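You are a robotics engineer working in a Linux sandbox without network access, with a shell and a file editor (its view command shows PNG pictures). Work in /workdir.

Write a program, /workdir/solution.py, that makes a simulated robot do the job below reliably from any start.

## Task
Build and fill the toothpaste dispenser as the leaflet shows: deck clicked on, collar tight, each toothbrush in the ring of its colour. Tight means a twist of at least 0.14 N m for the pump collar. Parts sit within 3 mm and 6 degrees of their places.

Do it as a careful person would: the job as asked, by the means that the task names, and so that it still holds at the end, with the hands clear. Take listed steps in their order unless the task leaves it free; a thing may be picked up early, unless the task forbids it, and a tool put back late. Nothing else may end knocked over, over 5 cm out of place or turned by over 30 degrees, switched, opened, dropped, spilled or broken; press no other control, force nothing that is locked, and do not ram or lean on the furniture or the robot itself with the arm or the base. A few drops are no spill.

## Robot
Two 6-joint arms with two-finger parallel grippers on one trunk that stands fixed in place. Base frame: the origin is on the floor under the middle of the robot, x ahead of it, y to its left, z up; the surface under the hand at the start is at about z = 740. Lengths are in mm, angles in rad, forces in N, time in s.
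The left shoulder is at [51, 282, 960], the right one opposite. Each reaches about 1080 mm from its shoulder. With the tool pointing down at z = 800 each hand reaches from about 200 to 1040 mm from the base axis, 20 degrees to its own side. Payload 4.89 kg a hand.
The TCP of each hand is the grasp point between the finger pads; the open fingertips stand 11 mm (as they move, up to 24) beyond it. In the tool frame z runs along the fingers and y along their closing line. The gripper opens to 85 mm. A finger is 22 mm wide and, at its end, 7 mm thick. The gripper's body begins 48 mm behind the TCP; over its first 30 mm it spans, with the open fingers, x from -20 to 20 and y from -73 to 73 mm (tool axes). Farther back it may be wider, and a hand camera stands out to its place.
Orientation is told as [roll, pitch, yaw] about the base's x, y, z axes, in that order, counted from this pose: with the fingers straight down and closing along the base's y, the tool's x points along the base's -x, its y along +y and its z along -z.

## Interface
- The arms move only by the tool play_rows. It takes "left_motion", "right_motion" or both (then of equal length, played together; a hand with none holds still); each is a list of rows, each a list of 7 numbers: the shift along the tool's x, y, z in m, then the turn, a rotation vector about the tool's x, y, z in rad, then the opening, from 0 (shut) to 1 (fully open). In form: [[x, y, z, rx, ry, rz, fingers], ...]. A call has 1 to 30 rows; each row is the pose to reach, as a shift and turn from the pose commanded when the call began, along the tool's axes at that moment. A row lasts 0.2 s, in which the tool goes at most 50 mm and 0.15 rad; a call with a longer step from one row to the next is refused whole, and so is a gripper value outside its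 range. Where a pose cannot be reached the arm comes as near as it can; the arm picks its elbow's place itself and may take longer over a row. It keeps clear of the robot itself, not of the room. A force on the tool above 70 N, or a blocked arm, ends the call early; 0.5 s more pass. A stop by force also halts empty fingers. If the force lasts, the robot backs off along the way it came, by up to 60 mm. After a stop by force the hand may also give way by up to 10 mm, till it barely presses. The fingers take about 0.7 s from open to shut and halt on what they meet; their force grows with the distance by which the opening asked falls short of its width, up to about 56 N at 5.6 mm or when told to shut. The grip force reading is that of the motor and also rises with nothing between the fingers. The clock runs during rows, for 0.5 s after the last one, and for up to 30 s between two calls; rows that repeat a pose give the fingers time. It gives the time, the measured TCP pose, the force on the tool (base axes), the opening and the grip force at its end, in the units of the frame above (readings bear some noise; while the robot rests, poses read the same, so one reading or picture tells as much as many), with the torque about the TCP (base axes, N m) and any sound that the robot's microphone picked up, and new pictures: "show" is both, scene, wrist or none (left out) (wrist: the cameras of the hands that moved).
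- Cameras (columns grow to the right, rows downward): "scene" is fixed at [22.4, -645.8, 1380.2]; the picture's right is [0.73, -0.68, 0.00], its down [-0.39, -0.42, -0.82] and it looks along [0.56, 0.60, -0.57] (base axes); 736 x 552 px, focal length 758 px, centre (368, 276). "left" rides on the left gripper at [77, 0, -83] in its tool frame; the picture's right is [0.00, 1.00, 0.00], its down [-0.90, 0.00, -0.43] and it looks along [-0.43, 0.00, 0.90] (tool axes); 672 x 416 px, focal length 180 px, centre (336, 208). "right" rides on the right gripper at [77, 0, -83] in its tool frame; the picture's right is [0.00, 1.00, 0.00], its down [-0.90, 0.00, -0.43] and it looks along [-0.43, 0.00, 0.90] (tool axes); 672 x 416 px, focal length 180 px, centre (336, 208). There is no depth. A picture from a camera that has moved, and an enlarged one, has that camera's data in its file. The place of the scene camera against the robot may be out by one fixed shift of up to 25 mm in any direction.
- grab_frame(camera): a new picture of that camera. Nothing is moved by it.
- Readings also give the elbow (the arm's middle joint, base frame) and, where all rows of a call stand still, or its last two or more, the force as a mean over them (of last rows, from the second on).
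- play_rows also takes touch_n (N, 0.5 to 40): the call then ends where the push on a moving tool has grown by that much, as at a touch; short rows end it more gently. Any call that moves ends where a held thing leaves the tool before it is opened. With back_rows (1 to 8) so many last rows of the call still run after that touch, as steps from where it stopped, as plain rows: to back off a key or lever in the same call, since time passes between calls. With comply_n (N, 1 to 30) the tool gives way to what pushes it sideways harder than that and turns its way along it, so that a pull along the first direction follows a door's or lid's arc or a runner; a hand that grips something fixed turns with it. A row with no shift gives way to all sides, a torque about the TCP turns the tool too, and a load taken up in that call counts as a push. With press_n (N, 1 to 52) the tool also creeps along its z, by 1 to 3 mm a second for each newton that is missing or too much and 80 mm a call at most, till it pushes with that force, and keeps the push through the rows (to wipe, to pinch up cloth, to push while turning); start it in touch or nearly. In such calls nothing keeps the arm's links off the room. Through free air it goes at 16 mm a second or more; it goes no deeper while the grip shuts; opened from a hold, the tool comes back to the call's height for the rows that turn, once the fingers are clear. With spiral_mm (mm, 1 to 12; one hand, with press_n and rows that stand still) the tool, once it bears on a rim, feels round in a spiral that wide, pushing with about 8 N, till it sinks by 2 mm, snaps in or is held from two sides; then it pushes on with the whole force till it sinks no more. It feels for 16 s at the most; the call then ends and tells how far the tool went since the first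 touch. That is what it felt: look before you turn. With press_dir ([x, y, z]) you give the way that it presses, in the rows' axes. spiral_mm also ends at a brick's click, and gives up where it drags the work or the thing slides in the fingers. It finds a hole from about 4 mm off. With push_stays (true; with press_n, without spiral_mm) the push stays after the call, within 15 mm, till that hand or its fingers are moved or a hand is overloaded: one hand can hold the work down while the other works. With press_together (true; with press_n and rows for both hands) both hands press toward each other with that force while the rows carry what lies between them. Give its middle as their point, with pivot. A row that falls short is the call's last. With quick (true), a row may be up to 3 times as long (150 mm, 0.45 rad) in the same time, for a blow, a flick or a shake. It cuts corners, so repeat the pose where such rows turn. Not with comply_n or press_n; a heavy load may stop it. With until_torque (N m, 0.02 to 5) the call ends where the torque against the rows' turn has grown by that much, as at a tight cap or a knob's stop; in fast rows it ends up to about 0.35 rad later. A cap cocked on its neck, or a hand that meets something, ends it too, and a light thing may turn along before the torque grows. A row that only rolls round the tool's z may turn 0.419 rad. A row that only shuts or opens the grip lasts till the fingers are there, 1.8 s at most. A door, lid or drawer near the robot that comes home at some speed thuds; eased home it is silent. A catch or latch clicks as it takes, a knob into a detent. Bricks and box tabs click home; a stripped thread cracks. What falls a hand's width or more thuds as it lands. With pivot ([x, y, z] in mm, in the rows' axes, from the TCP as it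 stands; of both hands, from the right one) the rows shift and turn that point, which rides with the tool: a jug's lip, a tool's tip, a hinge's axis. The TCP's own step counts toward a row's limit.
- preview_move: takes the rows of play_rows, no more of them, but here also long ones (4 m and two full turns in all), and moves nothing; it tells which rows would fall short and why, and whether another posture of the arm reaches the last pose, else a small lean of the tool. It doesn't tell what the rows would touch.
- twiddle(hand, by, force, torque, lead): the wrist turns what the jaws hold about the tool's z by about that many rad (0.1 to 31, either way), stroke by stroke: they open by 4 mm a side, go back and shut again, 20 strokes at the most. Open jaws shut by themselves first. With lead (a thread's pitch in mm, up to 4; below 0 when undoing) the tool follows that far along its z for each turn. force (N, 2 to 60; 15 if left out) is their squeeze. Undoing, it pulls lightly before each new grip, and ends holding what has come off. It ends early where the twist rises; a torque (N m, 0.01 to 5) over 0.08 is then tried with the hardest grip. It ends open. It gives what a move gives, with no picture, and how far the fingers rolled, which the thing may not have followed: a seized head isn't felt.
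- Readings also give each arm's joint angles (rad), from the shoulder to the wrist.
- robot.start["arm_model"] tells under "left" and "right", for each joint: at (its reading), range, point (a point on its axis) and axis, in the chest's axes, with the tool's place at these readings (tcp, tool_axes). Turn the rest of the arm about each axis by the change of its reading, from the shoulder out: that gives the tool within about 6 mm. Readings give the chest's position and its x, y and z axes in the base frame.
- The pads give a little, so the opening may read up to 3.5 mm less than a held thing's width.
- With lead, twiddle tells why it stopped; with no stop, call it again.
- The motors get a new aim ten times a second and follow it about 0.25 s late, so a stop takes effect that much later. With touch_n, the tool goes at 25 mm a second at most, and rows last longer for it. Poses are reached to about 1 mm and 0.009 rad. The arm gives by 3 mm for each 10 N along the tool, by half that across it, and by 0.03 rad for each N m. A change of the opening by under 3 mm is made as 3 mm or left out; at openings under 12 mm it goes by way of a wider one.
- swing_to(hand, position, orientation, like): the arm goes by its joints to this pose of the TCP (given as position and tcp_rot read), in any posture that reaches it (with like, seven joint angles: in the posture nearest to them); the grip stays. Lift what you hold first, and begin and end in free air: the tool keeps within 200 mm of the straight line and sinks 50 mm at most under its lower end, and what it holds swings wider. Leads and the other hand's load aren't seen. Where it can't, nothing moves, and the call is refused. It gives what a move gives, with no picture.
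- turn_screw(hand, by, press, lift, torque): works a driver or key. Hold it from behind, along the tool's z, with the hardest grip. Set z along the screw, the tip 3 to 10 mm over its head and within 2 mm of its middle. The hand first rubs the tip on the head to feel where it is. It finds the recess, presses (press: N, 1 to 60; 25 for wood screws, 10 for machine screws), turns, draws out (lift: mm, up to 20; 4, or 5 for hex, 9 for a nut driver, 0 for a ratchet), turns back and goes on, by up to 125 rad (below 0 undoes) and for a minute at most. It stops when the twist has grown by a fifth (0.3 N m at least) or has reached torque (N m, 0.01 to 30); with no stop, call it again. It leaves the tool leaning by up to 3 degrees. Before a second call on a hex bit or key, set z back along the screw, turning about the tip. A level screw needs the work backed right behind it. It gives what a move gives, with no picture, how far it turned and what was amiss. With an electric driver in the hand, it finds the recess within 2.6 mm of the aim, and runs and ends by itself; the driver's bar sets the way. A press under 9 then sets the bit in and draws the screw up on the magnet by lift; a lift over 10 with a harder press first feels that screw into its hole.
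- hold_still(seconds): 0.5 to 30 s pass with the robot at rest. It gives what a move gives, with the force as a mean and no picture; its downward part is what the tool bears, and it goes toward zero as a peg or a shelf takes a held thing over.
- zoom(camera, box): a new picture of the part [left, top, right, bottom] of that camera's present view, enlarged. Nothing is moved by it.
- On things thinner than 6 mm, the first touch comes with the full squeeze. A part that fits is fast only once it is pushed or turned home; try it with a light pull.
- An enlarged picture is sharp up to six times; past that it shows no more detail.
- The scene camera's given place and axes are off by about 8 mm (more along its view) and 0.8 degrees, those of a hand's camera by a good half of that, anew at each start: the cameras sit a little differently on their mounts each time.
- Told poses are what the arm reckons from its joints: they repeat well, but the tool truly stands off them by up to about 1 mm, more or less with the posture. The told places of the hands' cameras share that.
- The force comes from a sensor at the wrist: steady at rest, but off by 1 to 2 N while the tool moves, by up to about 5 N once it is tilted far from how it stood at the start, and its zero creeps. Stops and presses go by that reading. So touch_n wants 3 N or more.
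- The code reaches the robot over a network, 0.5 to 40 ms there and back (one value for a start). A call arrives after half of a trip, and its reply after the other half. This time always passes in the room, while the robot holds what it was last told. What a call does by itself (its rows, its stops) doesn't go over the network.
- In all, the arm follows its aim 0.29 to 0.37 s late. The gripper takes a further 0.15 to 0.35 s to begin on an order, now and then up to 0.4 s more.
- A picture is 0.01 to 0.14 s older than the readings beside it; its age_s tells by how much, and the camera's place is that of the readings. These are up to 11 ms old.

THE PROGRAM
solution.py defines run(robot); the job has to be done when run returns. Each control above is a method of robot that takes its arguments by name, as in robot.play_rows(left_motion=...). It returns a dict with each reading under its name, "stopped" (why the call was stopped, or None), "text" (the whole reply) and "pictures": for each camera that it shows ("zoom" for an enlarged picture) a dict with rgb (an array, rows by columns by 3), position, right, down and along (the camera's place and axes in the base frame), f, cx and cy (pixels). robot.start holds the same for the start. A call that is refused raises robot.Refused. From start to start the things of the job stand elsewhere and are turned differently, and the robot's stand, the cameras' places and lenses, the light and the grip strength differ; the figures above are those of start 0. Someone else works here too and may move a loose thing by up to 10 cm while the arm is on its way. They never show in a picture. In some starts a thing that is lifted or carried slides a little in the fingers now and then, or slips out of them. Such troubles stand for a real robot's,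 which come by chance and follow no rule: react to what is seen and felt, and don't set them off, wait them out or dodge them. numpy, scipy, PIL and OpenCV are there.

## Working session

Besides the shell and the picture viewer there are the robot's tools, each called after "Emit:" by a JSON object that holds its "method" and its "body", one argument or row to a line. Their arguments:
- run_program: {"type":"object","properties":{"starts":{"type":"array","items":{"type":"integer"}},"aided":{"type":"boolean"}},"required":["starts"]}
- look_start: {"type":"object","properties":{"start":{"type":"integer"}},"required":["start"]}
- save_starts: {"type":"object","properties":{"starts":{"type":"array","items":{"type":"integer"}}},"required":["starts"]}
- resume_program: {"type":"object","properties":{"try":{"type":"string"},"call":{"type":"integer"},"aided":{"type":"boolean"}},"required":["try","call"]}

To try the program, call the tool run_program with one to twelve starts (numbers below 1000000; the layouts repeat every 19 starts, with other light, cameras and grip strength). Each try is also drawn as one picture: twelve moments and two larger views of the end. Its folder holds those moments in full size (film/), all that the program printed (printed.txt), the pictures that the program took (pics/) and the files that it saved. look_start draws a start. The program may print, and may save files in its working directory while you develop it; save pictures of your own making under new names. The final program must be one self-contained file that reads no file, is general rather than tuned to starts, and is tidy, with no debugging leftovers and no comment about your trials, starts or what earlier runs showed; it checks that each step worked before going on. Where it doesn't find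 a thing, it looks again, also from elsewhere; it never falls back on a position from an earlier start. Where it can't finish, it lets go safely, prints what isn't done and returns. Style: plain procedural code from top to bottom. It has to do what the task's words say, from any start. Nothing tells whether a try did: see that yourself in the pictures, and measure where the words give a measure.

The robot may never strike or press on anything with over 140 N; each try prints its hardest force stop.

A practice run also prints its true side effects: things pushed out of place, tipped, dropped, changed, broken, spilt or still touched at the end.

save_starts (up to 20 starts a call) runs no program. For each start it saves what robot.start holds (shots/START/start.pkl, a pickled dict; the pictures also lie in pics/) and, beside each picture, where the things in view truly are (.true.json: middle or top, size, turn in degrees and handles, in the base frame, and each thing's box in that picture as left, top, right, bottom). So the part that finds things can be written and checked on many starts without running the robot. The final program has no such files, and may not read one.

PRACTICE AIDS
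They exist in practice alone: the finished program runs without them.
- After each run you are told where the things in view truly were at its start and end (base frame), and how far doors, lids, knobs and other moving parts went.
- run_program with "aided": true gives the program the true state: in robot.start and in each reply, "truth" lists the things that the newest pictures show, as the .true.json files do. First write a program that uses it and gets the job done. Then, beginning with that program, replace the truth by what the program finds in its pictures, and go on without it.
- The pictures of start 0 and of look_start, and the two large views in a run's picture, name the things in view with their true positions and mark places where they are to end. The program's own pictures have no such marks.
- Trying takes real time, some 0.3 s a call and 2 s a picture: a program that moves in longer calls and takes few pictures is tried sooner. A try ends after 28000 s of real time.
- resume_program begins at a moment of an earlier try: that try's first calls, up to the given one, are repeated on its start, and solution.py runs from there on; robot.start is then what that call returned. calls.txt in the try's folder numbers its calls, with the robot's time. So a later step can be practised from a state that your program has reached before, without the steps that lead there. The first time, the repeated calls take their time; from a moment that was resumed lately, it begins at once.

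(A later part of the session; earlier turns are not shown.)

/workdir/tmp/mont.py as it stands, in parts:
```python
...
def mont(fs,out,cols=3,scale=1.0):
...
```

```bash
cd /workdir && cat src/20_parts.py src/30_edges.py
```

```text
# ---------------------------------------------------------------- the things on the table

BRUSHES = ("red brush", "yellow brush", "green brush", "blue brush")
BEAKERS = ("first beaker", "second beaker")
RING_X = {name: -96.0 + 34 * k for k, name in enumerate(BRUSHES)}
RING_Y = 40.0
DECK_TOP = 12.0


def rim(z0, z1, thickness):
    return [(0, z0), (0, z1), (thickness, z1), (thickness, z0)]


def case_model():
    walls = [box(-118, 118, -63, 63, 0, 4), box(-118, 118, 59, 63, 0, 62),
             box(-118, -114, -62.9, 62.9, 0, 61.9), box(114, 118, -62.9, 62.9, 0, 61.9),
             box(-118, -97.2, -63, -59, 0, 62), box(-97.2, -54.8, -63, -59, 0, 12),
             box(-54.8, 31.2, -63, -59, 0, 62), box(31.2, 88.8, -63, -59, 35, 62), box(88.8, 118, -63, -59, 0, 62)]
    sockets = [prism(19.5, 19.5, 2, rim(1, 22, 3), -76, -22), prism(67.5, 17.5, 2, rim(1, 12, 3), -45, 40)]
    runners = [box(28.4, 31.2, -60, 4.2, 1, 16), box(88.8, 91.6, -60, 4.2, 1, 16), box(31.2, 88.8, 1.4, 4.2, 1, 16)]
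    slot = [box(-105.7, -102.7, -60, -51, 1, 54), box(-49.3, -46.3, -60, -51, 1, 54),
            box(-105.7, -97, -53.1, -50.1, 1, 54), box(-55, -46.3, -53.1, -50.1, 1, 54)]
    return part(*[("white", solid) for solid in walls + sockets + runners + slot])


def deck_model():
    rings = [(name.split()[0], lathe([(11.5, 12), (11.5, 12.4), (6.2, 12.4), (6.2, 12)], x, RING_Y, 24))
             for name, x in RING_X.items()]
    plate = [prism(118, 63, 4, [(0, 6), (0, 12)]), box(-113, 113, -58, 58, 0, 6),
             prism(45, 3, 1.5, filleted(8, 32, 1.5), -3, 13), prism(34.5, 28.5, 2, rim(11, 18, 2.8), 2, -28),
             *[lathe([(25.7, 11), (25.7, 19), (23.2, 19), (23.2, 11)], 84, y) for y in (-31, 31)]]
    return part(*[("grey", solid) for solid in plate], *rings, ("any", lathe([(12.5, 11), (12.5, 12.01)], -76, -22)))


def brush_model(colour):
    handle = [(5.5, 0), (5.5, 75), (6.3, 88), (6.5, 99), (5.7, 116), (3.1, 135)]
    return part((colour, lathe(handle, corners=20)), ("white", lathe([(3, 130), (3, 158)], corners=20)),
                ("white", prism(6, 2.5, 2.4, filleted(156, 186, 2.4))), ("any", box(-4.8, 4.8, -11.5, 0, 159, 183)))


MODELS = {
    "case": case_model(),
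    "deck": deck_model(),
    "pump": part(("teal", prism(16, 16, 4, filleted(0, 58, 4))),
                 ("white", lathe([(12, 57), (12, 81), (11, 82), (7.8, 82), (6.4, 80.6), (6.4, 60)]))),
    "brush rest": part(("azure", prism(64, 14, 3, [(0, 0), (0, 15)])), ("azure", prism(3, 11, 1.5, filleted(5, 54, 1.5))),
                       *[("any", lathe([(6.5, 14), (6.5, 15.01)], x, 0, 24)) for x in (-51, -17, 17, 51)]),
    "paddle": part(("grey", prism(26, 2.2, 0.8, [(0.8, 0), (0, 0.8), (0, 56.2), (0.8, 57)]))),
    "drawer": part(("grey", prism(28, 32, 3.5, [(0, 0), (0, 30), (2.8, 30), (2.8, 3)])),
                   ("grey", prism(7, 10.3, 3, filleted(5, 25, 3), 0, -39.7))),
    "collar": part(("white", lathe([(12.4, 0), (19, 0), (19, 17), (12.6, 17), (12.4, 0)])[1:-1])),
    "soap holder": part(("white", prism(31, 25, 5.5, [(0, 0), (0, 16), (2.9, 16), (2.9, 3)]))),
    "soap": part(("amber", prism(26, 19, 8, filleted(0, 24, 8)))),
    "tube": part(("white", lathe([(5, 0), (6, 1), (6, 24)])),
                 ("white", lathe([(6, 23), (16.3, 29.6), (18, 15.5, 55)])[:-1]),
                 ("label", lathe([(18, 15.5, 55), (20.4, 13.3, 88), (23.3, 6.5, 126)])),
                 ("white", lathe([(23.3, 6.5, 126), (25.1, 0.8, 149), (25.1, 0.8, 155)])[1:])),
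    "paddle block": part(("wood", prism(40, 70, 4, [(0, 0), (0, 30)])), ("any", lathe([(6.5, 29), (6.5, 30.01)], 0, 35))),
    "brush block": part(("wood", prism(90, 25, 4, [(0, 0), (0, 40)]))),
    **{name: part(("pale", lathe([(21.7, 0), (27, 78), (25, 78), (19.8, 3)]))) for name in BEAKERS},
    **{name: brush_model(name.split()[0]) for name in BRUSHES},
}


# ---------------------------------------------------------------- fitting outlines to pictures

def project(view, points):
    seen = (points - view["eye"]) @ view["axes"]
    return view["f"] * seen[..., :2] / np.maximum(seen[..., 2:], 1.0) + view["centre"]


def onto_plane(view, pixels, z):
    rays = np.c_[(pixels - view["centre"]) / view["f"], np.ones(len(pixels))] @ view["axes"].T
    return view["eye"] + rays * ((z - view["eye"][2]) / rays[:, 2:])


def in_picture(view, pixels, border=0):
    height, width = view["rgb"].shape[:2]
    return ((pixels >= border) & (pixels <= (width - 1 - border, height - 1 - border))).all(-1)


def sample(image, pixels):
    """Image values at a two-dimensional array of pixel positions."""
    return cv2.remap(image, pixels.astype(np.float32), None, cv2.INTER_LINEAR,
                     borderMode=cv2.BORDER_REPLICATE)


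def hidden(eye, points, bodies):
    """Which points are covered, seen from the eye, by one of the (model, pose) bodies."""
    covered = np.zeros(len(points), bool)
    for model, pose in bodies:
        origin = apply(inverse(pose), eye)
        rays = (points - eye) @ pose[:3, :3]
        slabs = (model["corners"][[0, -1], None] - origin) / np.where(np.abs(rays) < 1e-9, 1e-9, rays)
        near = np.flatnonzero((slabs.min(0).max(1) <= np.minimum(slabs.max(0).min(1), 1)) & ~covered)
        if not len(near):
            continue
        a, b, c = (model["faces"] - origin).transpose(1, 0, 2)
        facing = (a * model["normals"]).sum(1) < 0
        a, b, c, normals, rays = a[facing], b[facing], c[facing], model["normals"][facing], rays[near]
        through = (rays @ np.cross(a, b).T <= 0) & (rays @ np.cross(b, c).T <= 0) & (rays @ np.cross(c, a).T <= 0)
        covered[near] = (through & (rays @ normals.T < (a * normals).sum(1) - 0.05)).any(1)
    return covered


def contour(model, pose, view, bodies, spacing=5.0):
    """Evenly spaced visible spots on a model's outline: edge numbers and shares along them."""
    edges = model["edges"]
    toward = apply(inverse(pose), view["eye"]) - edges[:, 0]
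    front = (edges[:, 2:] * toward[:, None]).sum(2) > 0
    drawn = np.flatnonzero((front[:, 0] != front[:, 1]) | (model["sharp"] & front.all(1)))
    ends = project(view, apply(pose, edges[drawn, :2]))
    lengths = np.clip(np.linalg.norm(ends[:, 1] - ends[:, 0], axis=1), 1e-6, 1500)
    total = np.cumsum(lengths)
    spots = np.arange(spacing / 2, total[-1], max(spacing, total[-1] / 1200))
    which = np.searchsorted(total, spots)
    numbers, shares = drawn[which], 1 - (total[which] - spots) / lengths[which]
    points = apply(pose, edge_points(model, numbers, shares) + 0.2 * edges[numbers, 2:].sum(1))
    keep = in_picture(view, project(view, points), 4)
    keep[keep] = ~hidden(view["eye"], points[keep], [(model, pose), *bodies, *view["bodies"]])
    return numbers[keep], shares[keep]


def edge_points(model, numbers, shares):
    edges = model["edges"][numbers]
    return edges[:, 0] + shares[:, None] * (edges[:, 1] - edges[:, 0])


def edge_profiles(model, pose, view, numbers, shares, reach):
    """Strength of the picture's edges across the outline, to reach pixels on either side."""
    points = apply(pose, edge_points(model, numbers, shares))
    along = unit(model["edges"][numbers, 1] - model["edges"][numbers, 0]) @ pose[:3, :3].T
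    pixels = project(view, points)
    tangent = unit(project(view, points + 0.1 * along) - pixels)
    across = tangent[:, ::-1] * (1, -1)
    grid = pixels[:, None] + np.arange(-reach - 1, reach + 2)[:, None] * across[:, None]
    colours = sum(sample(view["rgb"], grid + side * tangent[:, None]) for side in (-1.5, 0, 1.5)) / 3
    strength = np.linalg.norm(colours[:, 2:] - colours[:, :-2], axis=2)
    return points, pixels, across, strength


def nearest_edges(strength, spread):
    """For each profile the offset of the likeliest edge, and how clear that edge is (0 to 1)."""
    before, middle, after = strength[:, :-2], strength[:, 1:-1], strength[:, 2:]
    offsets = np.arange(middle.shape[1]) - middle.shape[1] // 2
    peaks = np.where((middle >= before) & (middle > after), np.maximum(middle - 4, 0), 0)
    best = np.arange(len(peaks)), (peaks ** 0.7 * np.exp(-0.5 * (offsets / spread) ** 2)).argmax(1)
    fraction = 0.5 * (after[best] - before[best]) / np.maximum(2 * middle[best] - before[best] - after[best], 1e-6)
    return offsets[best[1]] + np.clip(fraction, -0.5, 0.5), peaks[best] / (peaks[best] + 15)


def pixel_rates(view, points, across):
    """How many pixels each point moves across its edge for each mm along x, y and z."""
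    seen = (points - view["eye"]) @ view["axes"]
    depthwise = -(seen[:, :2] * across).sum(1) / seen[:, 2]
    return view["f"] / seen[:, 2:] * np.c_[across, depthwise] @ view["axes"].T
```

```bash
cd /workdir && cat dev/lib0.py dev/lib1.py solution.py
```

```text
import numpy as np, pickle
from scipy.spatial.transform import Rotation as Rot
R0=np.diag([-1.,1,-1])
S={}
def pose(h,r=None):
    r=r or S['r']
    T=np.eye(4);T[:3,:3]=Rot.from_euler('xyz',r[h+'_tcp_rot']).as_matrix()@R0;T[:3,3]=r[h+'_position'];return T
def mk(p,yaw=0,pitch=0,roll=0):
    T=np.eye(4);T[:3,:3]=Rot.from_euler('xyz',[roll,pitch,yaw],degrees=True).as_matrix()@R0;T[:3,3]=p;return T
def ik(h,T):
    s=1 if h=='left' else -1
    z=T[:3,2];W=T[:3,3]-242*z-np.array([60,420*s,960])
    d=np.hypot(W[0],W[1])
    if d<200: return None
    ph=np.arctan2(W[1],W[0])+s*np.arcsin(134/d)
    e=np.array([np.cos(ph),np.sin(ph),0]);n=np.array([-e[1],e[0],0])
    a=np.cross(z,n);a/=np.linalg.norm(a)
    P=W-100*a;r=P@e;L=np.hypot(r,P[2])
    c=(L*L-425**2-392**2)/(2*425*392)
    if c>0.98: return None
    q3=np.arccos(c);q1=np.arctan2(r,P[2])-np.arctan2(392*np.sin(q3),425+392*c)
    q4=q1+q3+np.pi/2-np.arctan2(a@e,a[2])
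    q5=np.arccos(-s*z@n)
    x=-T[:3,0];q6=s*np.arctan2(np.cross(a,x)@-z,a@x)
    return np.array([-s*ph,q1,0,q3,q4,q5,q6])
def line(h,T,op=None,step=45,**kw):
    robot=S['robot']
    if op is None: op=S['op'][h]
    S['op'][h]=op
    A=pose(h);qa=ik(h,A);qb=ik(h,T)
    if qa is not None and qb is not None and abs(qa[6]-qb[6])>2.2:
        s=1 if h=='left' else -1
        M=A.copy();M[:3,:3]=A[:3,:3]@Rot.from_rotvec([0,0,-s*np.sign(qb[6]-qa[6])*2.0]).as_matrix()
        line(h,M,op);return line(h,T,op,step,**kw)
    D=np.linalg.inv(A)@T
    rv=Rot.from_matrix(D[:3,:3]).as_rotvec()
    n=min(29,int(max(np.linalg.norm(D[:3,3])/step,np.linalg.norm(rv)/0.14))+1)
    rows=[[*(D[:3,3]*k/n/1000),*(rv*k/n),op] for k in list(range(1,n+1))+[n]]
    S['r']=r=robot.play_rows(**{h+'_motion':[[float(v) for v in w] for w in rows]},**kw)
    if r['stopped']: print('STOP',r['stopped'])
    return r
def cam(T):
    c=np.array([[0,1,0],[-0.9029,0,-0.4299],[-0.4299,0,0.9029]])
    return T[:3,3]+T[:3,:3]@[77,0,-84], c@T[:3,:3].T
def zoom(h,P,tag):
    o,Rm=cam(pose(h))
    Q=(np.array(P)-o)@Rm.T;uv=179.7*Q[:,:2]/Q[:,2:]+[336,208]
    lo=np.maximum(uv.min(0),0);hi=np.minimum(uv.max(0),[672,416])
    p=S['robot'].zoom(camera=h,box=[int(lo[0]),int(lo[1]),int(hi[0]),int(hi[1])])['pictures']['zoom']
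    p=dict(p);p.update(tag=tag,hand=h,tool=pose(h),width=S['r'][h+'_gripper_width'],q=S['r'][h+'_joint angles']);S['pics'].append(p);return p
def ball(c,r): 
    return [np.array(c)+np.array([a,b,d])*r for a in(-1,1) for b in(-1,1) for d in (-1,1)]
def init(robot):
    S.update(robot=robot,r=robot.start,op={'left':1,'right':1},pics=[])
from lib0 import *
def fk(h,q):
    s=1 if h=='left' else -1;ph=-s*q[0]
    e=np.array([np.cos(ph),np.sin(ph),0]);n=np.array([-e[1],e[0],0]);u=np.array([0,0,1.])
    d=lambda t:e*np.sin(t)+u*np.cos(t)
    a=d(q[1]+q[3]-q[4]+np.pi/2);z=-s*np.cos(q[5])*n+np.sin(q[5])*np.cross(n,a)
    x=-(a*np.cos(q[6])+np.cross(-z,a)*np.sin(s*q[6]))
    T=np.eye(4);T[:3,:3]=np.array([x,np.cross(z,x),z]).T
    T[:3,3]=np.array([60,420*s,960])+425*d(q[1])+392*d(q[1]+q[3])+100*a-s*134*n+242*z;return T
import sys; sys.path.insert(0,'/workdir/dev')
from lib1 import *
def run(robot):
    init(robot)
    truth={(t['name'],tuple(t['centre'])):t for t in robot.start['truth']}
    tr={t['name']:t for t in robot.start['truth']}
    def shot(h,tag,box):
        r=robot.zoom(camera=h,box=box);p=dict(r['pictures']['zoom'])
        p.update(tag=tag,hand=h,tool=pose(h),width=S['r'][h+'_gripper_width']);S['pics'].append(p)
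        for t in r['truth']: truth[(t['name'],tuple(t['centre']))]=t
    for h in ('left','right'):
        A=pose(h);A[2,3]=1080;line(h,A)
    line('right',mk([300,-430,1080]))
    for h,s,ps in (('left',1,((720,250),(470,330),(470,40))),('right',-1,((470,-430),(720,-350),(470,-120)))):
        for p in ps:
            line(h,mk([*p,1070]));shot(h,'survey',[112,0,560,277])
            if p[0]>700:
                r=robot.grab_frame(camera=h)
                for t in r['truth']: truth[(t['name'],tuple(t['centre']))]=t
        c=np.array(tr['top deck']['centre'])
        for yaw,pitch,off,d in((-90,0,0,210),(-45,0,15,330),(0,-25,0,230),(0,10,20,260),(45,0,-5,330),(90,0,0,210),(150,0,5,240)):
            T=mk([0,0,0],s*yaw-s*20*(abs(yaw)>100),pitch)
            ray=np.array([-np.sin(np.radians(off)),0,np.cos(np.radians(off))])
            T[:3,3]=c-T[:3,:3]@(np.array([77,0,-84])+d*ray)
            q=ik(h,T)
            if q is None or abs(q[6])>3.0: continue
            assert np.abs(fk(h,q)-T).max()<1e-6
            line(h,T);zoom(h,[c+[a*85,b*140,0] for a in(-1,1) for b in(-1,1)],'top deck')
            if yaw==90: shot(h,'fingers',[196,200,476,340])
        line(h,mk([c[0],c[1],1000],s*60));line(h,mk([300,s*430,1080]))
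    r=robot.grab_frame(camera='scene');p=dict(r['pictures']['scene']);p.update(tag='scene',hand='scene');S['pics'].append(p)
    for t in r['truth']: truth[(t['name'],tuple(t['centre']))]=t
    pickle.dump(S['pics'],open('data.pkl','wb'));pickle.dump(list(truth.values()),open('truth.pkl','wb'))
```

```bash
cd /workdir && cat dev/pm.py dev/cal0.py tmp/sh.py tmp/mont.py && python3 tmp/sh.py runs/009_start0 3 0.9 survey && cp tmp/o.png tmp/o_a.png; python3 tmp/sh.py runs/009_start0 4 0.6 'top deck' fingers scene; python3 -c "
import pickle
for t in pickle.load(open('runs/009_start0/truth.pkl','rb')): print(t)"
```

```text
import pickle,sys
for f in ('00_head','10_shapes','30_edges'): exec(open(f'/workdir/src/{f}.py').read())
sys.path.insert(0,'/workdir/tmp')
from mont import mont
from types import SimpleNamespace as NS
np.set_printoptions(precision=3,suppress=True,linewidth=200)
def rim(z0,z1,t): return [(0,z0),(0,z1),(t,z1),(t,z0)]
B={}
B['deck']=(dict(zt=12,zb=6,rx=-96,ry=40,rs=34,R=11.5,r=6.4,hx=-75,hy=-22,hr=12.5,f0=-46,f1=42,fy=14,ft=2.5,sx=2.5,sy=-28,sa=35,sb=28.5,st=3,sz=17,bx=85,by=31,bR=26,br=23,bz=20),
 lambda p:[prism(118,63,4,[(0,p.zb),(0,p.zt)]),box(-113,113,-58,58,0,p.zb)]+[lathe([(p.R,p.zt),(p.R,p.zt+.3),(p.r,p.zt+.3),(p.r,p.zt)],p.rx+k*p.rs,p.ry) for k in range(4)]+
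 [lathe([(p.hr,p.zt-1),(p.hr,p.zt+.01)],p.hx,p.hy),prism((p.f1-p.f0)/2,p.ft,1.5,filleted(5,32,1.5),(p.f0+p.f1)/2,p.fy),prism(p.sa,p.sb,2,rim(p.zt-1,p.sz,p.st),p.sx,p.sy)]+[lathe([(p.bR,p.zt-1),(p.bR,p.bz),(p.br,p.bz),(p.br,p.zt-1)],p.bx,s*p.by) for s in(-1,1)])
B['case']=(dict(t=4,fl=3,g0=-96,g1=-54,gz=8,w0=32,w1=89.5,wz=35,px=-75,py=-22,pa=19.5,pt=3,pz=21,rx=-45,ry=40,ra=67.5,rb=17.5,rt=3,rz=11,dy=2,dz=14,dt=3,s0=-101.5,s1=-48.5,sy=-54,st=2.5,sz=58,l0=-95,l1=-55),
 lambda p:[box(-118,118,-63,63,0,p.fl),box(-118,118,63-p.t,63,0,62),box(-118,-118+p.t,-63,63,0,62),box(118-p.t,118,-63,63,0,62),box(-118,p.g0,-63,-63+p.t,0,62),box(p.g0,p.g1,-63,-63+p.t,0,p.gz),box(p.g1,p.w0,-63,-63+p.t,0,62),box(p.w0,p.w1,-63,-63+p.t,p.wz,62),box(p.w1,118,-63,-63+p.t,0,62),
  prism(p.pa,p.pa,2,rim(1,p.pz,p.pt),p.px,p.py),prism(p.ra,p.rb,2,rim(1,p.rz,p.rt),p.rx,p.ry),box(p.w0-p.dt,p.w0,-60,p.dy+p.dt,1,p.dz),box(p.w1,p.w1+p.dt,-60,p.dy+p.dt,1,p.dz),box(p.w0,p.w1,p.dy,p.dy+p.dt,1,p.dz),
  box(p.s0-p.st,p.s0,-60,p.sy+p.st,1,p.sz),box(p.s1,p.s1+p.st,-60,p.sy+p.st,1,p.sz),box(p.s0-p.st,p.l0,p.sy,p.sy+p.st,1,p.sz),box(p.l1,p.s1+p.st,p.sy,p.sy+p.st,1,p.sz)])
B['rest']=(dict(h=14,r=3,hr=6.4,tx=3,ty=11,sp=34),lambda p:[prism(64,14,p.r,[(0,0),(0,p.h)]),prism(p.tx,p.ty,1.5,filleted(5,54,1.5))]+[lathe([(p.hr,p.h-1),(p.hr,p.h+.01)],(k-1.5)*p.sp) for k in range(4)])
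B['pump']=(dict(a=16,h=60,r=3.5,R=12,c=1,b=6.5,B=8,bz=1.5),lambda p:[prism(p.a,p.a,p.r,filleted(0,p.h,p.r)),lathe([(p.R,p.h-1),(p.R,82-p.c),(p.R-p.c,82),(p.B,82),(p.b,82-p.bz),(p.b,62)])])
B['paddle']=(dict(a=26,t=2,r=1,h=57),lambda p:[prism(p.a,p.t,p.r,filleted(0,p.h,p.r))])
B['block']=(dict(a=40,b=60,r=4,h=28,hy=30,hr=7),lambda p:[prism(p.a,p.b,p.r,[(0,0),(0,p.h)]),lathe([(p.hr,p.h-1),(p.hr,p.h+.01)],0,p.hy)])
B['rack']=(dict(a=90,b=22,r=4,h=40),lambda p:[prism(p.a,p.b,p.r,[(0,0),(0,p.h)])])
B['drawer']=(dict(a=28,b=32,r=3,t=2.5,h=30,kx=7,ky=50,k0=6,k1=26,kr=2.5),lambda p:[prism(p.a,p.b,p.r,[(0,0),(0,p.h),(p.t,p.h),(p.t,2)]),prism(p.kx,(p.ky-p.b+2.4)/2,p.kr,filleted(p.k0,p.k1,p.kr),0,-(p.ky+p.b-2.4)/2)])
B['collar']=(dict(R=19,h=17,b=12,B=13,c=1),lambda p:[lathe([(p.R,0),(p.R,p.h),(p.B,p.h),(p.b,p.h-p.c),(p.b,0)])])
B['holder']=(dict(a=31,b=25,r=5,t=3,h=16),lambda p:[prism(p.a,p.b,p.r,[(0,0),(0,p.h),(p.t,p.h),(p.t,3)])])
B['soap']=(dict(a=26,b=19,r=7,h=24),lambda p:[prism(p.a,p.b,p.r,filleted(0,p.h,p.r))])
B['beaker']=(dict(r=22,R=27,h=78,t=1.6),lambda p:[lathe([(p.r,0),(p.R,p.h),(p.R-p.t,p.h),(p.r-p.t,3)])])
B['tube']=(dict(n=6,nl=22,sh=29,R=17,W=25,cz=148,mw=21,mt=9.5,L=155),lambda p:[lathe([(p.n-1,0),(p.n,1),(p.n,p.nl),(p.R,p.sh),(p.mw,p.mt,88),(p.W,0.8,p.cz),(p.W,0.8,p.L)])])
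B['brush']=(dict(r=5.5,R=6.4,z1=74,z2=97,r3=5.8,n=3,z4=135,z5=157,hx=5.7,ht=2.4,bx=5,by=11.5,b0=160,b1=184,hy=0),lambda p:[lathe([(p.r,0),(p.r,p.z1),(p.R,p.z2),(p.r3,116),(p.n,p.z4),(p.n,p.z5+2)],corners=16),prism(p.hx,p.ht,2,filleted(p.z5,186,2),0,p.hy),box(-p.bx,p.bx,-p.by,0,p.b0,p.b1)])
def build(n,/,**kw): return mesh([('x',s) for s in B[n][1](NS(**{**B[n][0],**kw}))])
def mkview(p,c):
    A=np.array([p['right'],p['down'],p['along']]).T
    if 'sm' not in p: p['sm']=cv2.GaussianBlur(p['rgb'].astype(np.float32),(0,0),0.7)
    return dict(rgb=p['sm'],eye=p['position']+A@c[:3],axes=A@Rotation.from_rotvec(c[3:6]).as_matrix(),f=p['f']*(1+(c[6] if len(c)>6 else 0)),centre=np.array([p['cx'],p['cy']])-.5,bodies=[])
def draw(v,bodies):
    im=(255*(v['rgb']/255)**.8).astype(np.uint8)
    for i,(m,T) in enumerate(bodies):
        n,s=contour(m,T,v,bodies[:i]+bodies[i+1:])
        for u in project(v,apply(T,edge_points(m,n,s))): im[int(round(u[1])),int(round(u[0]))]=(255,0,255)
    return im
def solve(items,C,shape,cam,spreads,verbose=True):
    """items: list of dict(n,T,pics,dof,occ)"""
    keys=[(n,k) for n in shape for k in B[n][0]]
    for sp in spreads:
        N=len(keys)+14+6*len(items);H=np.zeros((N,N));g=np.zeros(N);log=[]
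        for ii,it in enumerate(items):
            m=build(it['n']);dm={j:build(n,**{k:B[n][0][k]+.01}) for j,(n,k) in enumerate(keys) if n==it['n']}
            for p in it['pics']:
                v=mkview(p,C[p['hand']]);n,s=contour(m,it['T'],v,[(build(o['n']),o['T']) for o in items if o is not it])
                if len(n)<5: continue
                P,uv,ac,st=edge_profiles(m,it['T'],v,n,s,int(sp*2.5)+2);d,w=nearest_edges(st,sp);r=pixel_rates(v,P,ac)
                J=np.zeros((len(n),N))
                for j,m2 in dm.items(): J[:,j]=((apply(it['T'],edge_points(m2,n,s))-P)*r).sum(1)/.01
                o=len(keys)+7*(p['hand']=='right')
                if cam:
                    J[:,o:o+3]=-r@v['axes'];J[:,o+3:o+6]=-np.cross(P-v['eye'],r)@v['axes']
                    if cam==2: J[:,o+6]=((uv-v['centre'])*ac).sum(1)
                o=len(keys)+14+6*ii;J[:,o:o+6]=np.c_[r,np.cross(P-it['T'][:3,3],r)]*it['dof']
                w2=w/(1+(d/(sp*.5))**2)**2/(r**2).sum(1);H+=J.T@(J*w2[:,None]);g+=J.T@(w2*d)
                log.append(f"{it['n']}:{np.median(np.abs(d/np.linalg.norm(r,axis=1))[w>.3]):.2f}")
        x=np.linalg.solve(H+np.eye(N)*np.r_[np.ones(len(keys))*.3,np.ones(N-len(keys))*1e-2],g)
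        for j,(n,k) in enumerate(keys): B[n][0][k]+=x[j]
        o=len(keys);C['left']=C['left']+x[o:o+7];C['right']=C['right']+x[o+7:o+14]
        for ii,it in enumerate(items): it['T']=nudged(it['T'],x[o+14+6*ii:][:6],it['T'][:3,3])
    if verbose:
        print(' '.join(log))
        if cam: print(C)
        for it in items: print(it['n'],it['T'][:3,3],Rotation.from_matrix(it['T'][:3,:3]).as_euler('ZXZ' if it['n']=='tube' else 'xyz',degrees=True))
        for n in shape: print(n,{k:round(float(v),2) for k,v in B[n][0].items()})
PL=np.array([1,1,0,0,0,1.])
def at(x,y,yaw,z=0): return shift(x,y,740+z)@turn('z',yaw)
import sys,pickle,cv2,numpy as np
from scipy.optimize import least_squares
from scipy.spatial.transform import Rotation as Rot
def camof(p,c):
    R=np.array([p['right'],p['down'],p['along']]).T
    return p['position']+R@c[:3], R@Rot.from_rotvec(c[3:6]).as_matrix(), p['f']*(1+(c[6] if len(c)>6 else 0))
def back(p,c,uv,z):
    o,R,f=camof(p,c)
    d=np.c_[(uv+0.5-[p['cx'],p['cy']])/f,np.ones(len(uv))]@R.T
    return o+d*((z-o[2])/d[:,2:])
def proj(p,c,P):
    o,R,f=camof(p,c);Q=(P-o)@R
    return f*Q[...,:2]/Q[...,2:]+[p['cx'],p['cy']]-0.5
if __name__=='__main__':
  D=pickle.load(open('runs/006_start1/data.pkl','rb'))
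  out={}
  for h in ('left','right'):
    obs=[]
    for i,p in enumerate(D):
        if p['tag']!='top deck' or p['hand']!=h or i in(34,61): continue
        hsv=cv2.cvtColor(p['rgb'],cv2.COLOR_RGB2HSV).astype(int)
        for k,hh in enumerate((0,23,62,112)):
            m=((np.abs((hsv[...,0]-hh+90)%180-90)<(7 if k<2 else 12))&(hsv[...,1]>(80 if k else 100))).astype(np.uint8)
            a=np.radians(-85);c0=np.array([503,-13,750])+Rot.from_euler('z',a).apply([-96+34*k,40,0])
            u=proj(p,np.zeros(6),c0)
            cs=[c for c in cv2.findContours(m,cv2.RETR_EXTERNAL,cv2.CHAIN_APPROX_NONE)[0] if len(c)>30]
            c=min(cs,key=lambda c:np.linalg.norm(c[:,0].mean(0)-u))
            if np.linalg.norm(c[:,0].mean(0)-u)<25: obs.append((p,k,c[:,0].astype(float),i))
    def res(x):
        r=[]
        for p,k,c,i in obs:
            P=back(p,x[:6],c,x[6])[:,:2]
            s=np.linalg.lstsq(np.c_[2*P,np.ones(len(P))],(P**2).sum(1),rcond=None)[0]
            r.append(s[:2]-x[7+2*k:9+2*k])
        r.append(10*(np.linalg.norm(np.diff(x[7:].reshape(4,2),axis=0),axis=1)-34));return np.concatenate(r)
    s=least_squares(res,np.r_[np.zeros(6),750,534,87,537,53,540,19,543,-15],loss='soft_l1',f_scale=0.3,x_scale='jac')
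    np.set_printoptions(precision=3,suppress=True,linewidth=200)
    print(h,len(obs),s.x,np.std(s.fun),np.linalg.norm(np.diff(s.x[7:].reshape(4,2),axis=0),axis=1));print(s.fun.round(2))
    out[h]=s.x[:6]
  pickle.dump(out,open('dev/cal006.pkl','wb'))
import sys,pickle;sys.path.insert(0,'/workdir/tmp')
from mont import mont
import cv2
D=pickle.load(open(sys.argv[1]+'/data.pkl','rb'))
ims=[]
for i,p in enumerate(D):
    if any(a in p['tag'] for a in sys.argv[4:]):
        im=p['rgb'].copy();cv2.putText(im,str(i),(5,20),0,0.7,(255,255,0),2);ims.append(im)
mont(ims,'/workdir/tmp/o.png',int(sys.argv[2]),float(sys.argv[3]))
import sys
from PIL import Image, ImageDraw
def mont(fs,out,cols=3,scale=1.0):
    ims=[Image.open(f).convert('RGB') if isinstance(f,str) else Image.fromarray(f) for f in fs]
    w=int(max(i.width for i in ims)*scale);h=int(max(i.height for i in ims)*scale)
    rows=(len(ims)+cols-1)//cols
    M=Image.new('RGB',(w*min(cols,len(ims)),h*rows))
    for i,(im,f) in enumerate(zip(ims,fs)):
        if scale!=1: im=im.resize((int(im.width*scale),int(im.height*scale)),Image.LANCZOS)
        if isinstance(f,str): ImageDraw.Draw(im).text((3,3),f.split('/')[-1],fill=(255,255,0))
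        M.paste(im,(w*(i%cols),h*(i//cols)))
    M.save(out)
if __name__=='__main__':
    mont(sys.argv[3:],'/workdir/tmp/o.png',int(sys.argv[1]),float(sys.argv[2]))
{'name': 'dispenser case', 'centre': [566.0, 4.0, 771.0], 'size': [236.0, 126.0, 62.0], 'yaw': 87.0, 'tilt': 0, 'foot_top_z': [740.0, 802.0]}
{'name': 'brush rest', 'centre': [395.0, 214.0, 767.0], 'size': [128.0, 28.0, 54.0], 'yaw': -14.0, 'tilt': 0, 'foot_top_z': [740.0, 794.0]}
{'name': 'paste pump', 'centre': [513.0, 179.0, 781.0], 'size': [32.0, 32.0, 82.0], 'yaw': -18.0, 'tilt': 0, 'foot_top_z': [740.0, 822.0]}
{'name': 'push paddle', 'centre': [437.0, 380.0, 772.0], 'size': [52.0, 5.0, 57.0], 'yaw': -57.0, 'tilt': 0, 'foot_top_z': [744.0, 801.0]}
{'name': 'floss drawer', 'centre': [537.0, 261.0, 755.0], 'size': [56.0, 82.0, 30.0], 'yaw': 65.0, 'tilt': 0, 'foot_top_z': [740.0, 770.0]}
{'name': 'mint toothpaste', 'centre': [682.0, 188.0, 753.0], 'size': [50.0, 34.0, 155.0], 'yaw': -7.0, 'tilt': 97, 'foot_top_z': [724.0, 782.0]}
{'name': 'red toothbrush', 'centre': [611.0, -359.0, 837.0], 'size': [13.0, 18.0, 186.0], 'yaw': -116.0, 'tilt': 0, 'foot_top_z': [744.0, 930.0]}
{'name': 'yellow toothbrush', 'centre': [650.0, -278.0, 837.0], 'size': [13.0, 18.0, 186.0], 'yaw': -116.0, 'tilt': 0, 'foot_top_z': [744.0, 930.0]}
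{'name': 'green toothbrush', 'centre': [591.0, -400.0, 837.0], 'size': [13.0, 18.0, 186.0], 'yaw': -116.0, 'tilt': 0, 'foot_top_z': [744.0, 930.0]}
{'name': 'blue toothbrush', 'centre': [630.0, -319.0, 837.0], 'size': [13.0, 18.0, 186.0], 'yaw': -116.0, 'tilt': 0, 'foot_top_z': [744.0, 930.0]}
{'name': 'small beaker', 'centre': [392.0, -206.0, 779.0], 'size': [54.0, 53.0, 78.0], 'yaw': 122.0, 'tilt': 0, 'foot_top_z': [740.0, 818.0]}
{'name': 'small beaker', 'centre': [377.0, -291.0, 779.0], 'size': [54.0, 53.0, 78.0], 'yaw': 1.0, 'tilt': 0, 'foot_top_z': [740.0, 818.0]}
{'name': 'soap holder', 'centre': [467.0, -319.0, 748.0], 'size': [62.0, 50.0, 16.0], 'yaw': 86.0, 'tilt': 0, 'foot_top_z': [740.0, 756.0]}
{'name': 'amber soap', 'centre': [509.0, -231.0, 752.0], 'size': [52.0, 38.0, 24.0], 'yaw': 131.0, 'tilt': 0, 'foot_top_z': [740.0, 764.0]}
{'name': 'top deck', 'centre': [395.0, -3.0, 756.0], 'size': [236.0, 126.0, 32.0], 'yaw': -88.0, 'tilt': 0, 'foot_top_z': [740.0, 772.0]}
{'name': 'pump collar', 'centre': [756.0, 320.0, 748.0], 'size': [38.0, 38.0, 17.0], 'yaw': -63.0, 'tilt': 0, 'foot_top_z': [740.0, 757.0]}
```

View /workdir/tmp/o_a.png

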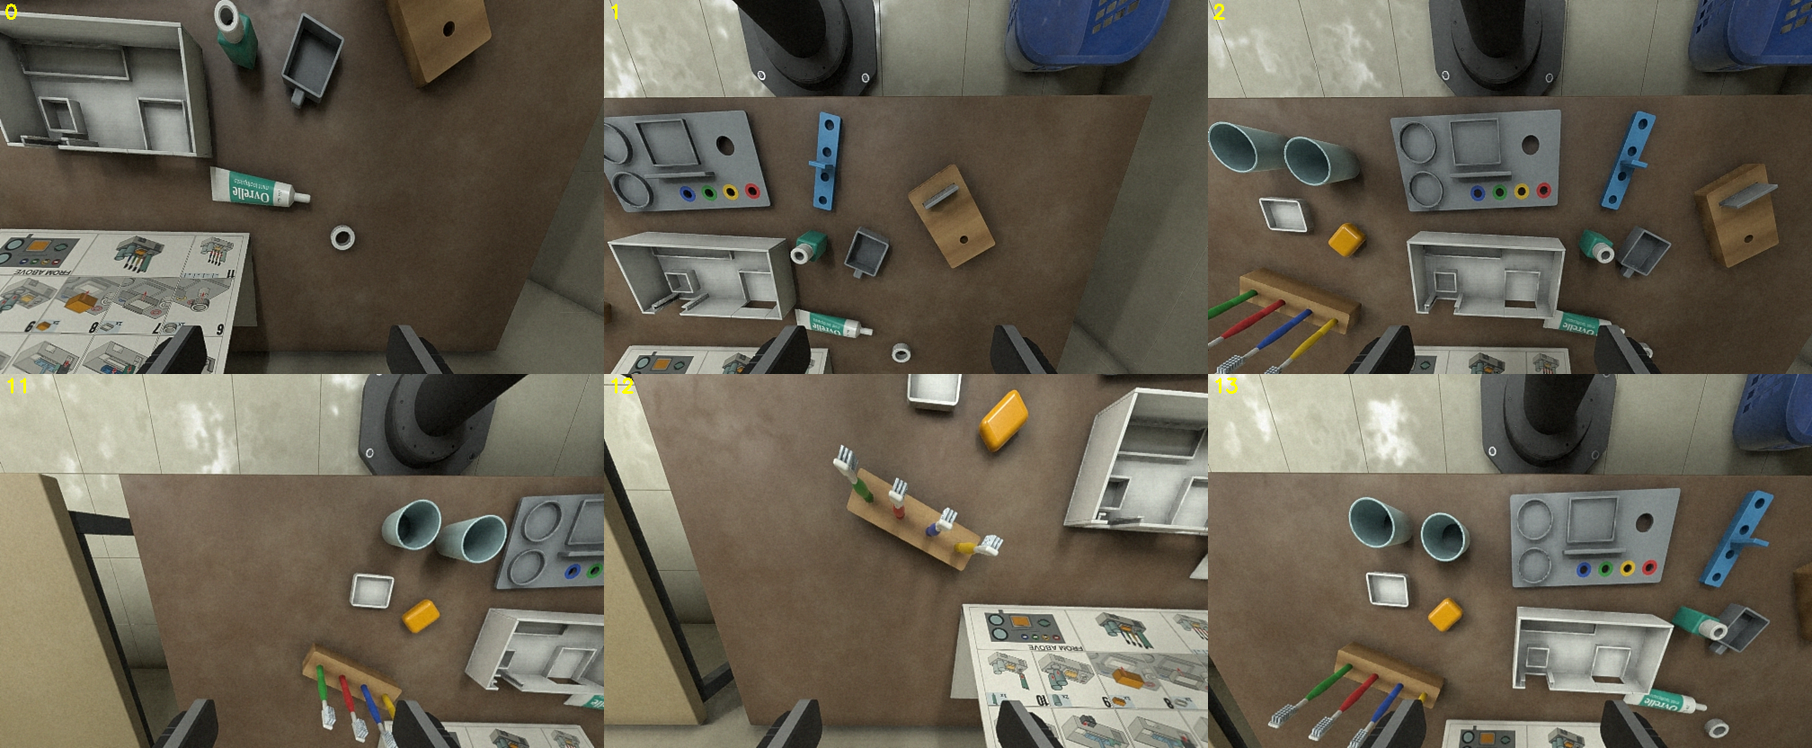

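View /workdir/tmp/o.png

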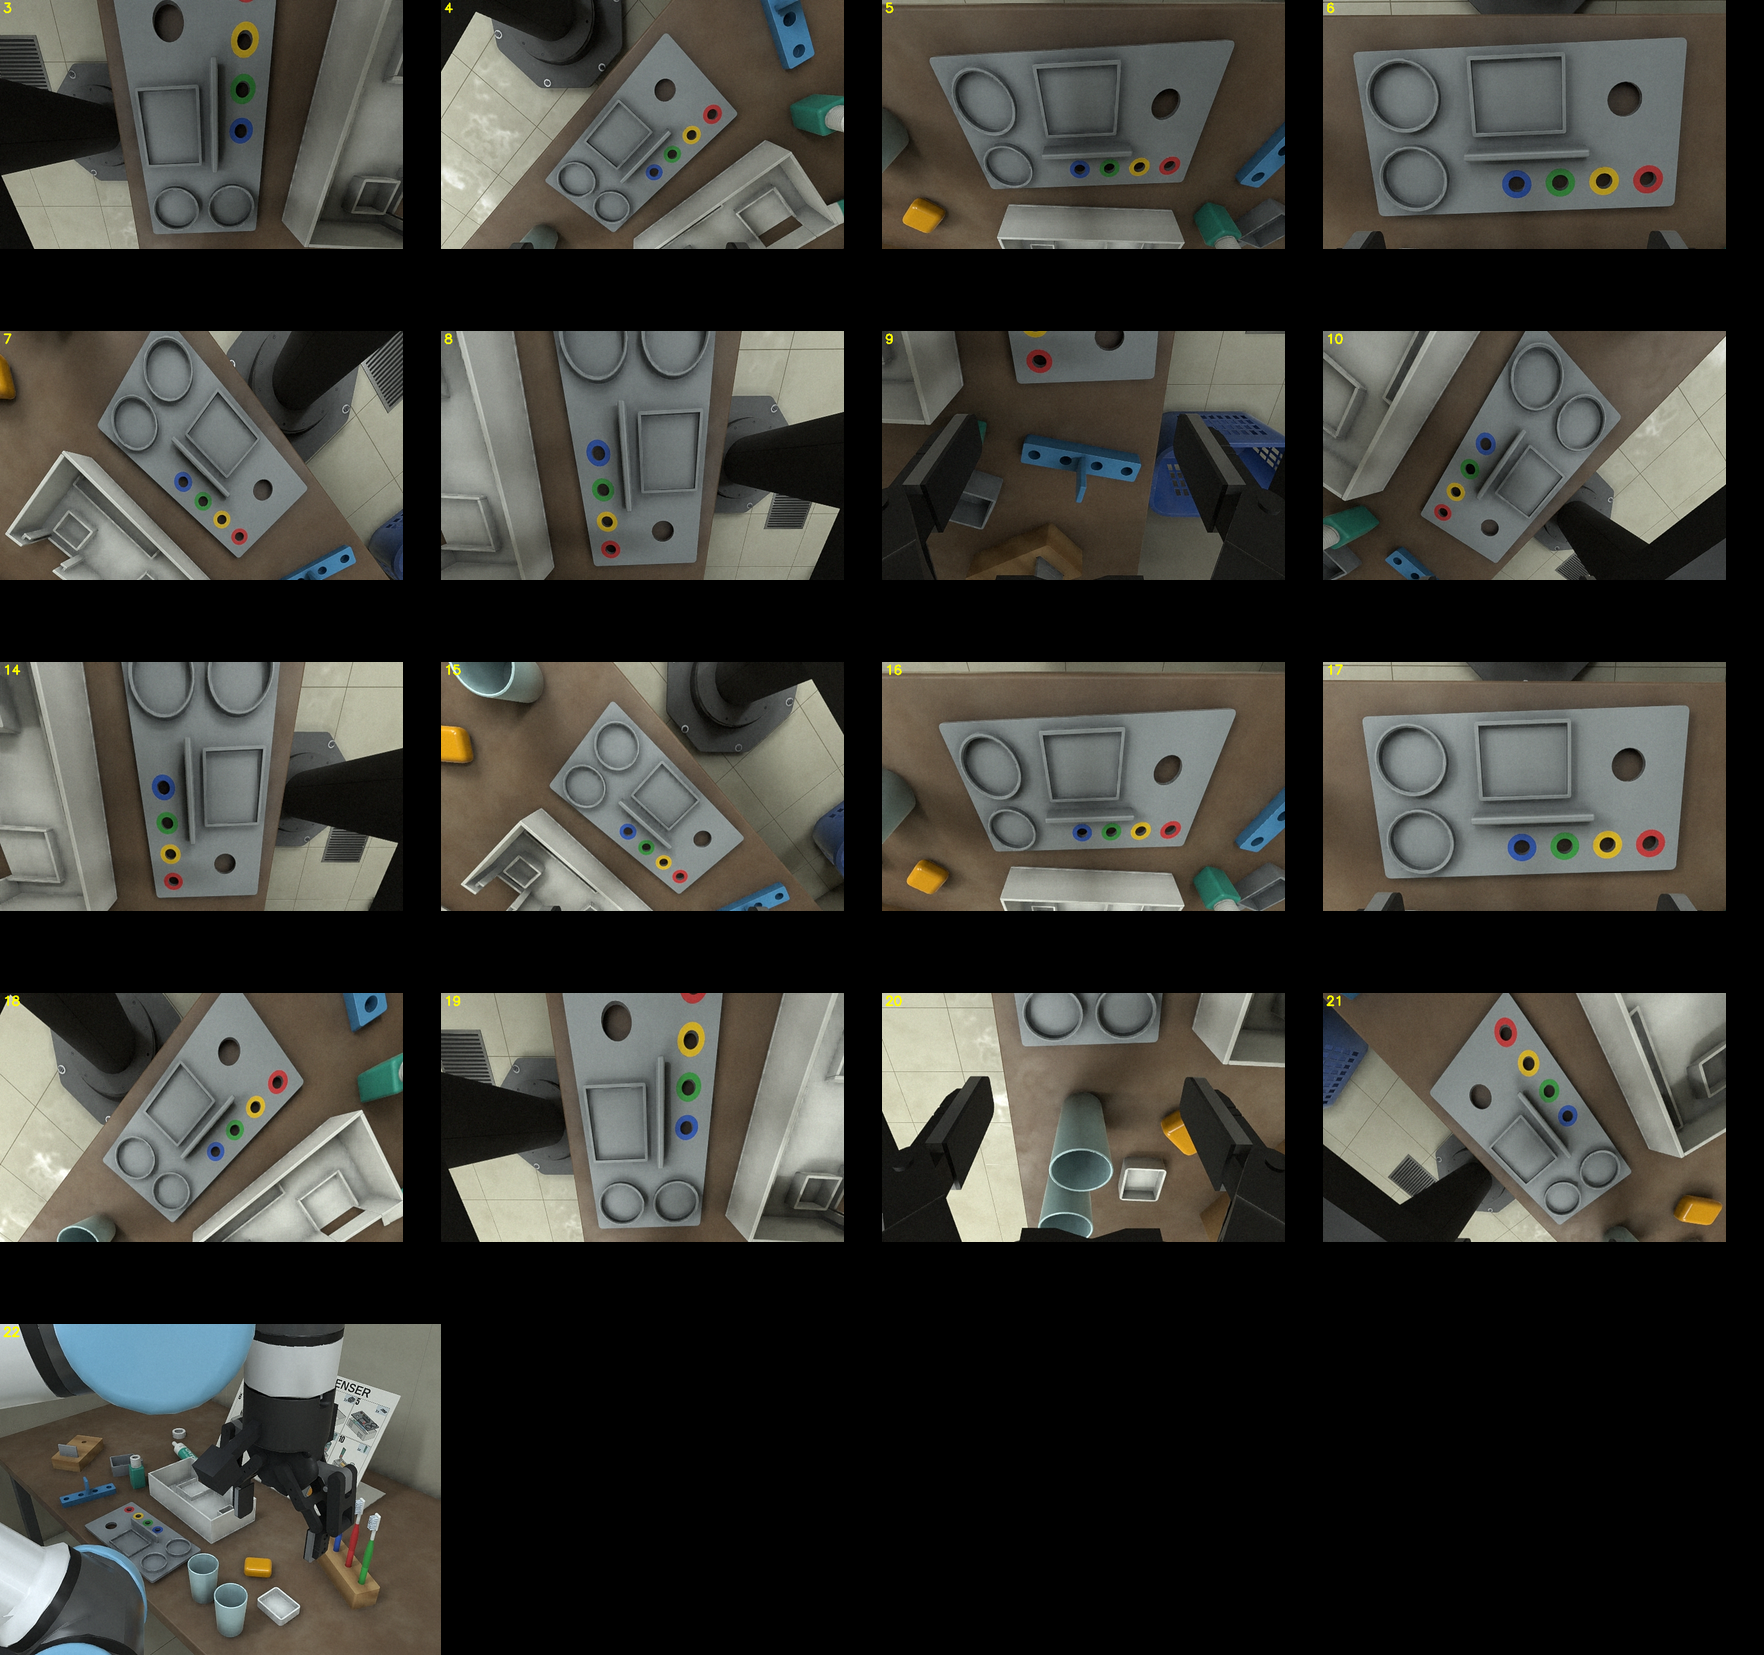

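```bash
cd /workdir && cat > tmp/sv.py <<'E'
import sys,pickle;sys.path.insert(0,'/workdir/tmp')
from mont import mont
import cv2
ims=[]
for s in range(1,10):
    D=pickle.load(open(f'runs/009_start{s}/data.pkl','rb'))
    S=[p for p in D if p['tag']=='survey']
    for k in (0,5):
        im=S[k]['rgb'].copy();cv2.putText(im,str(s),(5,20),0,0.7,(255,255,0),2);ims.append(im)
mont(ims,'/workdir/tmp/o_a.png',4,0.72)
E
python3 tmp/sv.py
```

```text
(no output)
```

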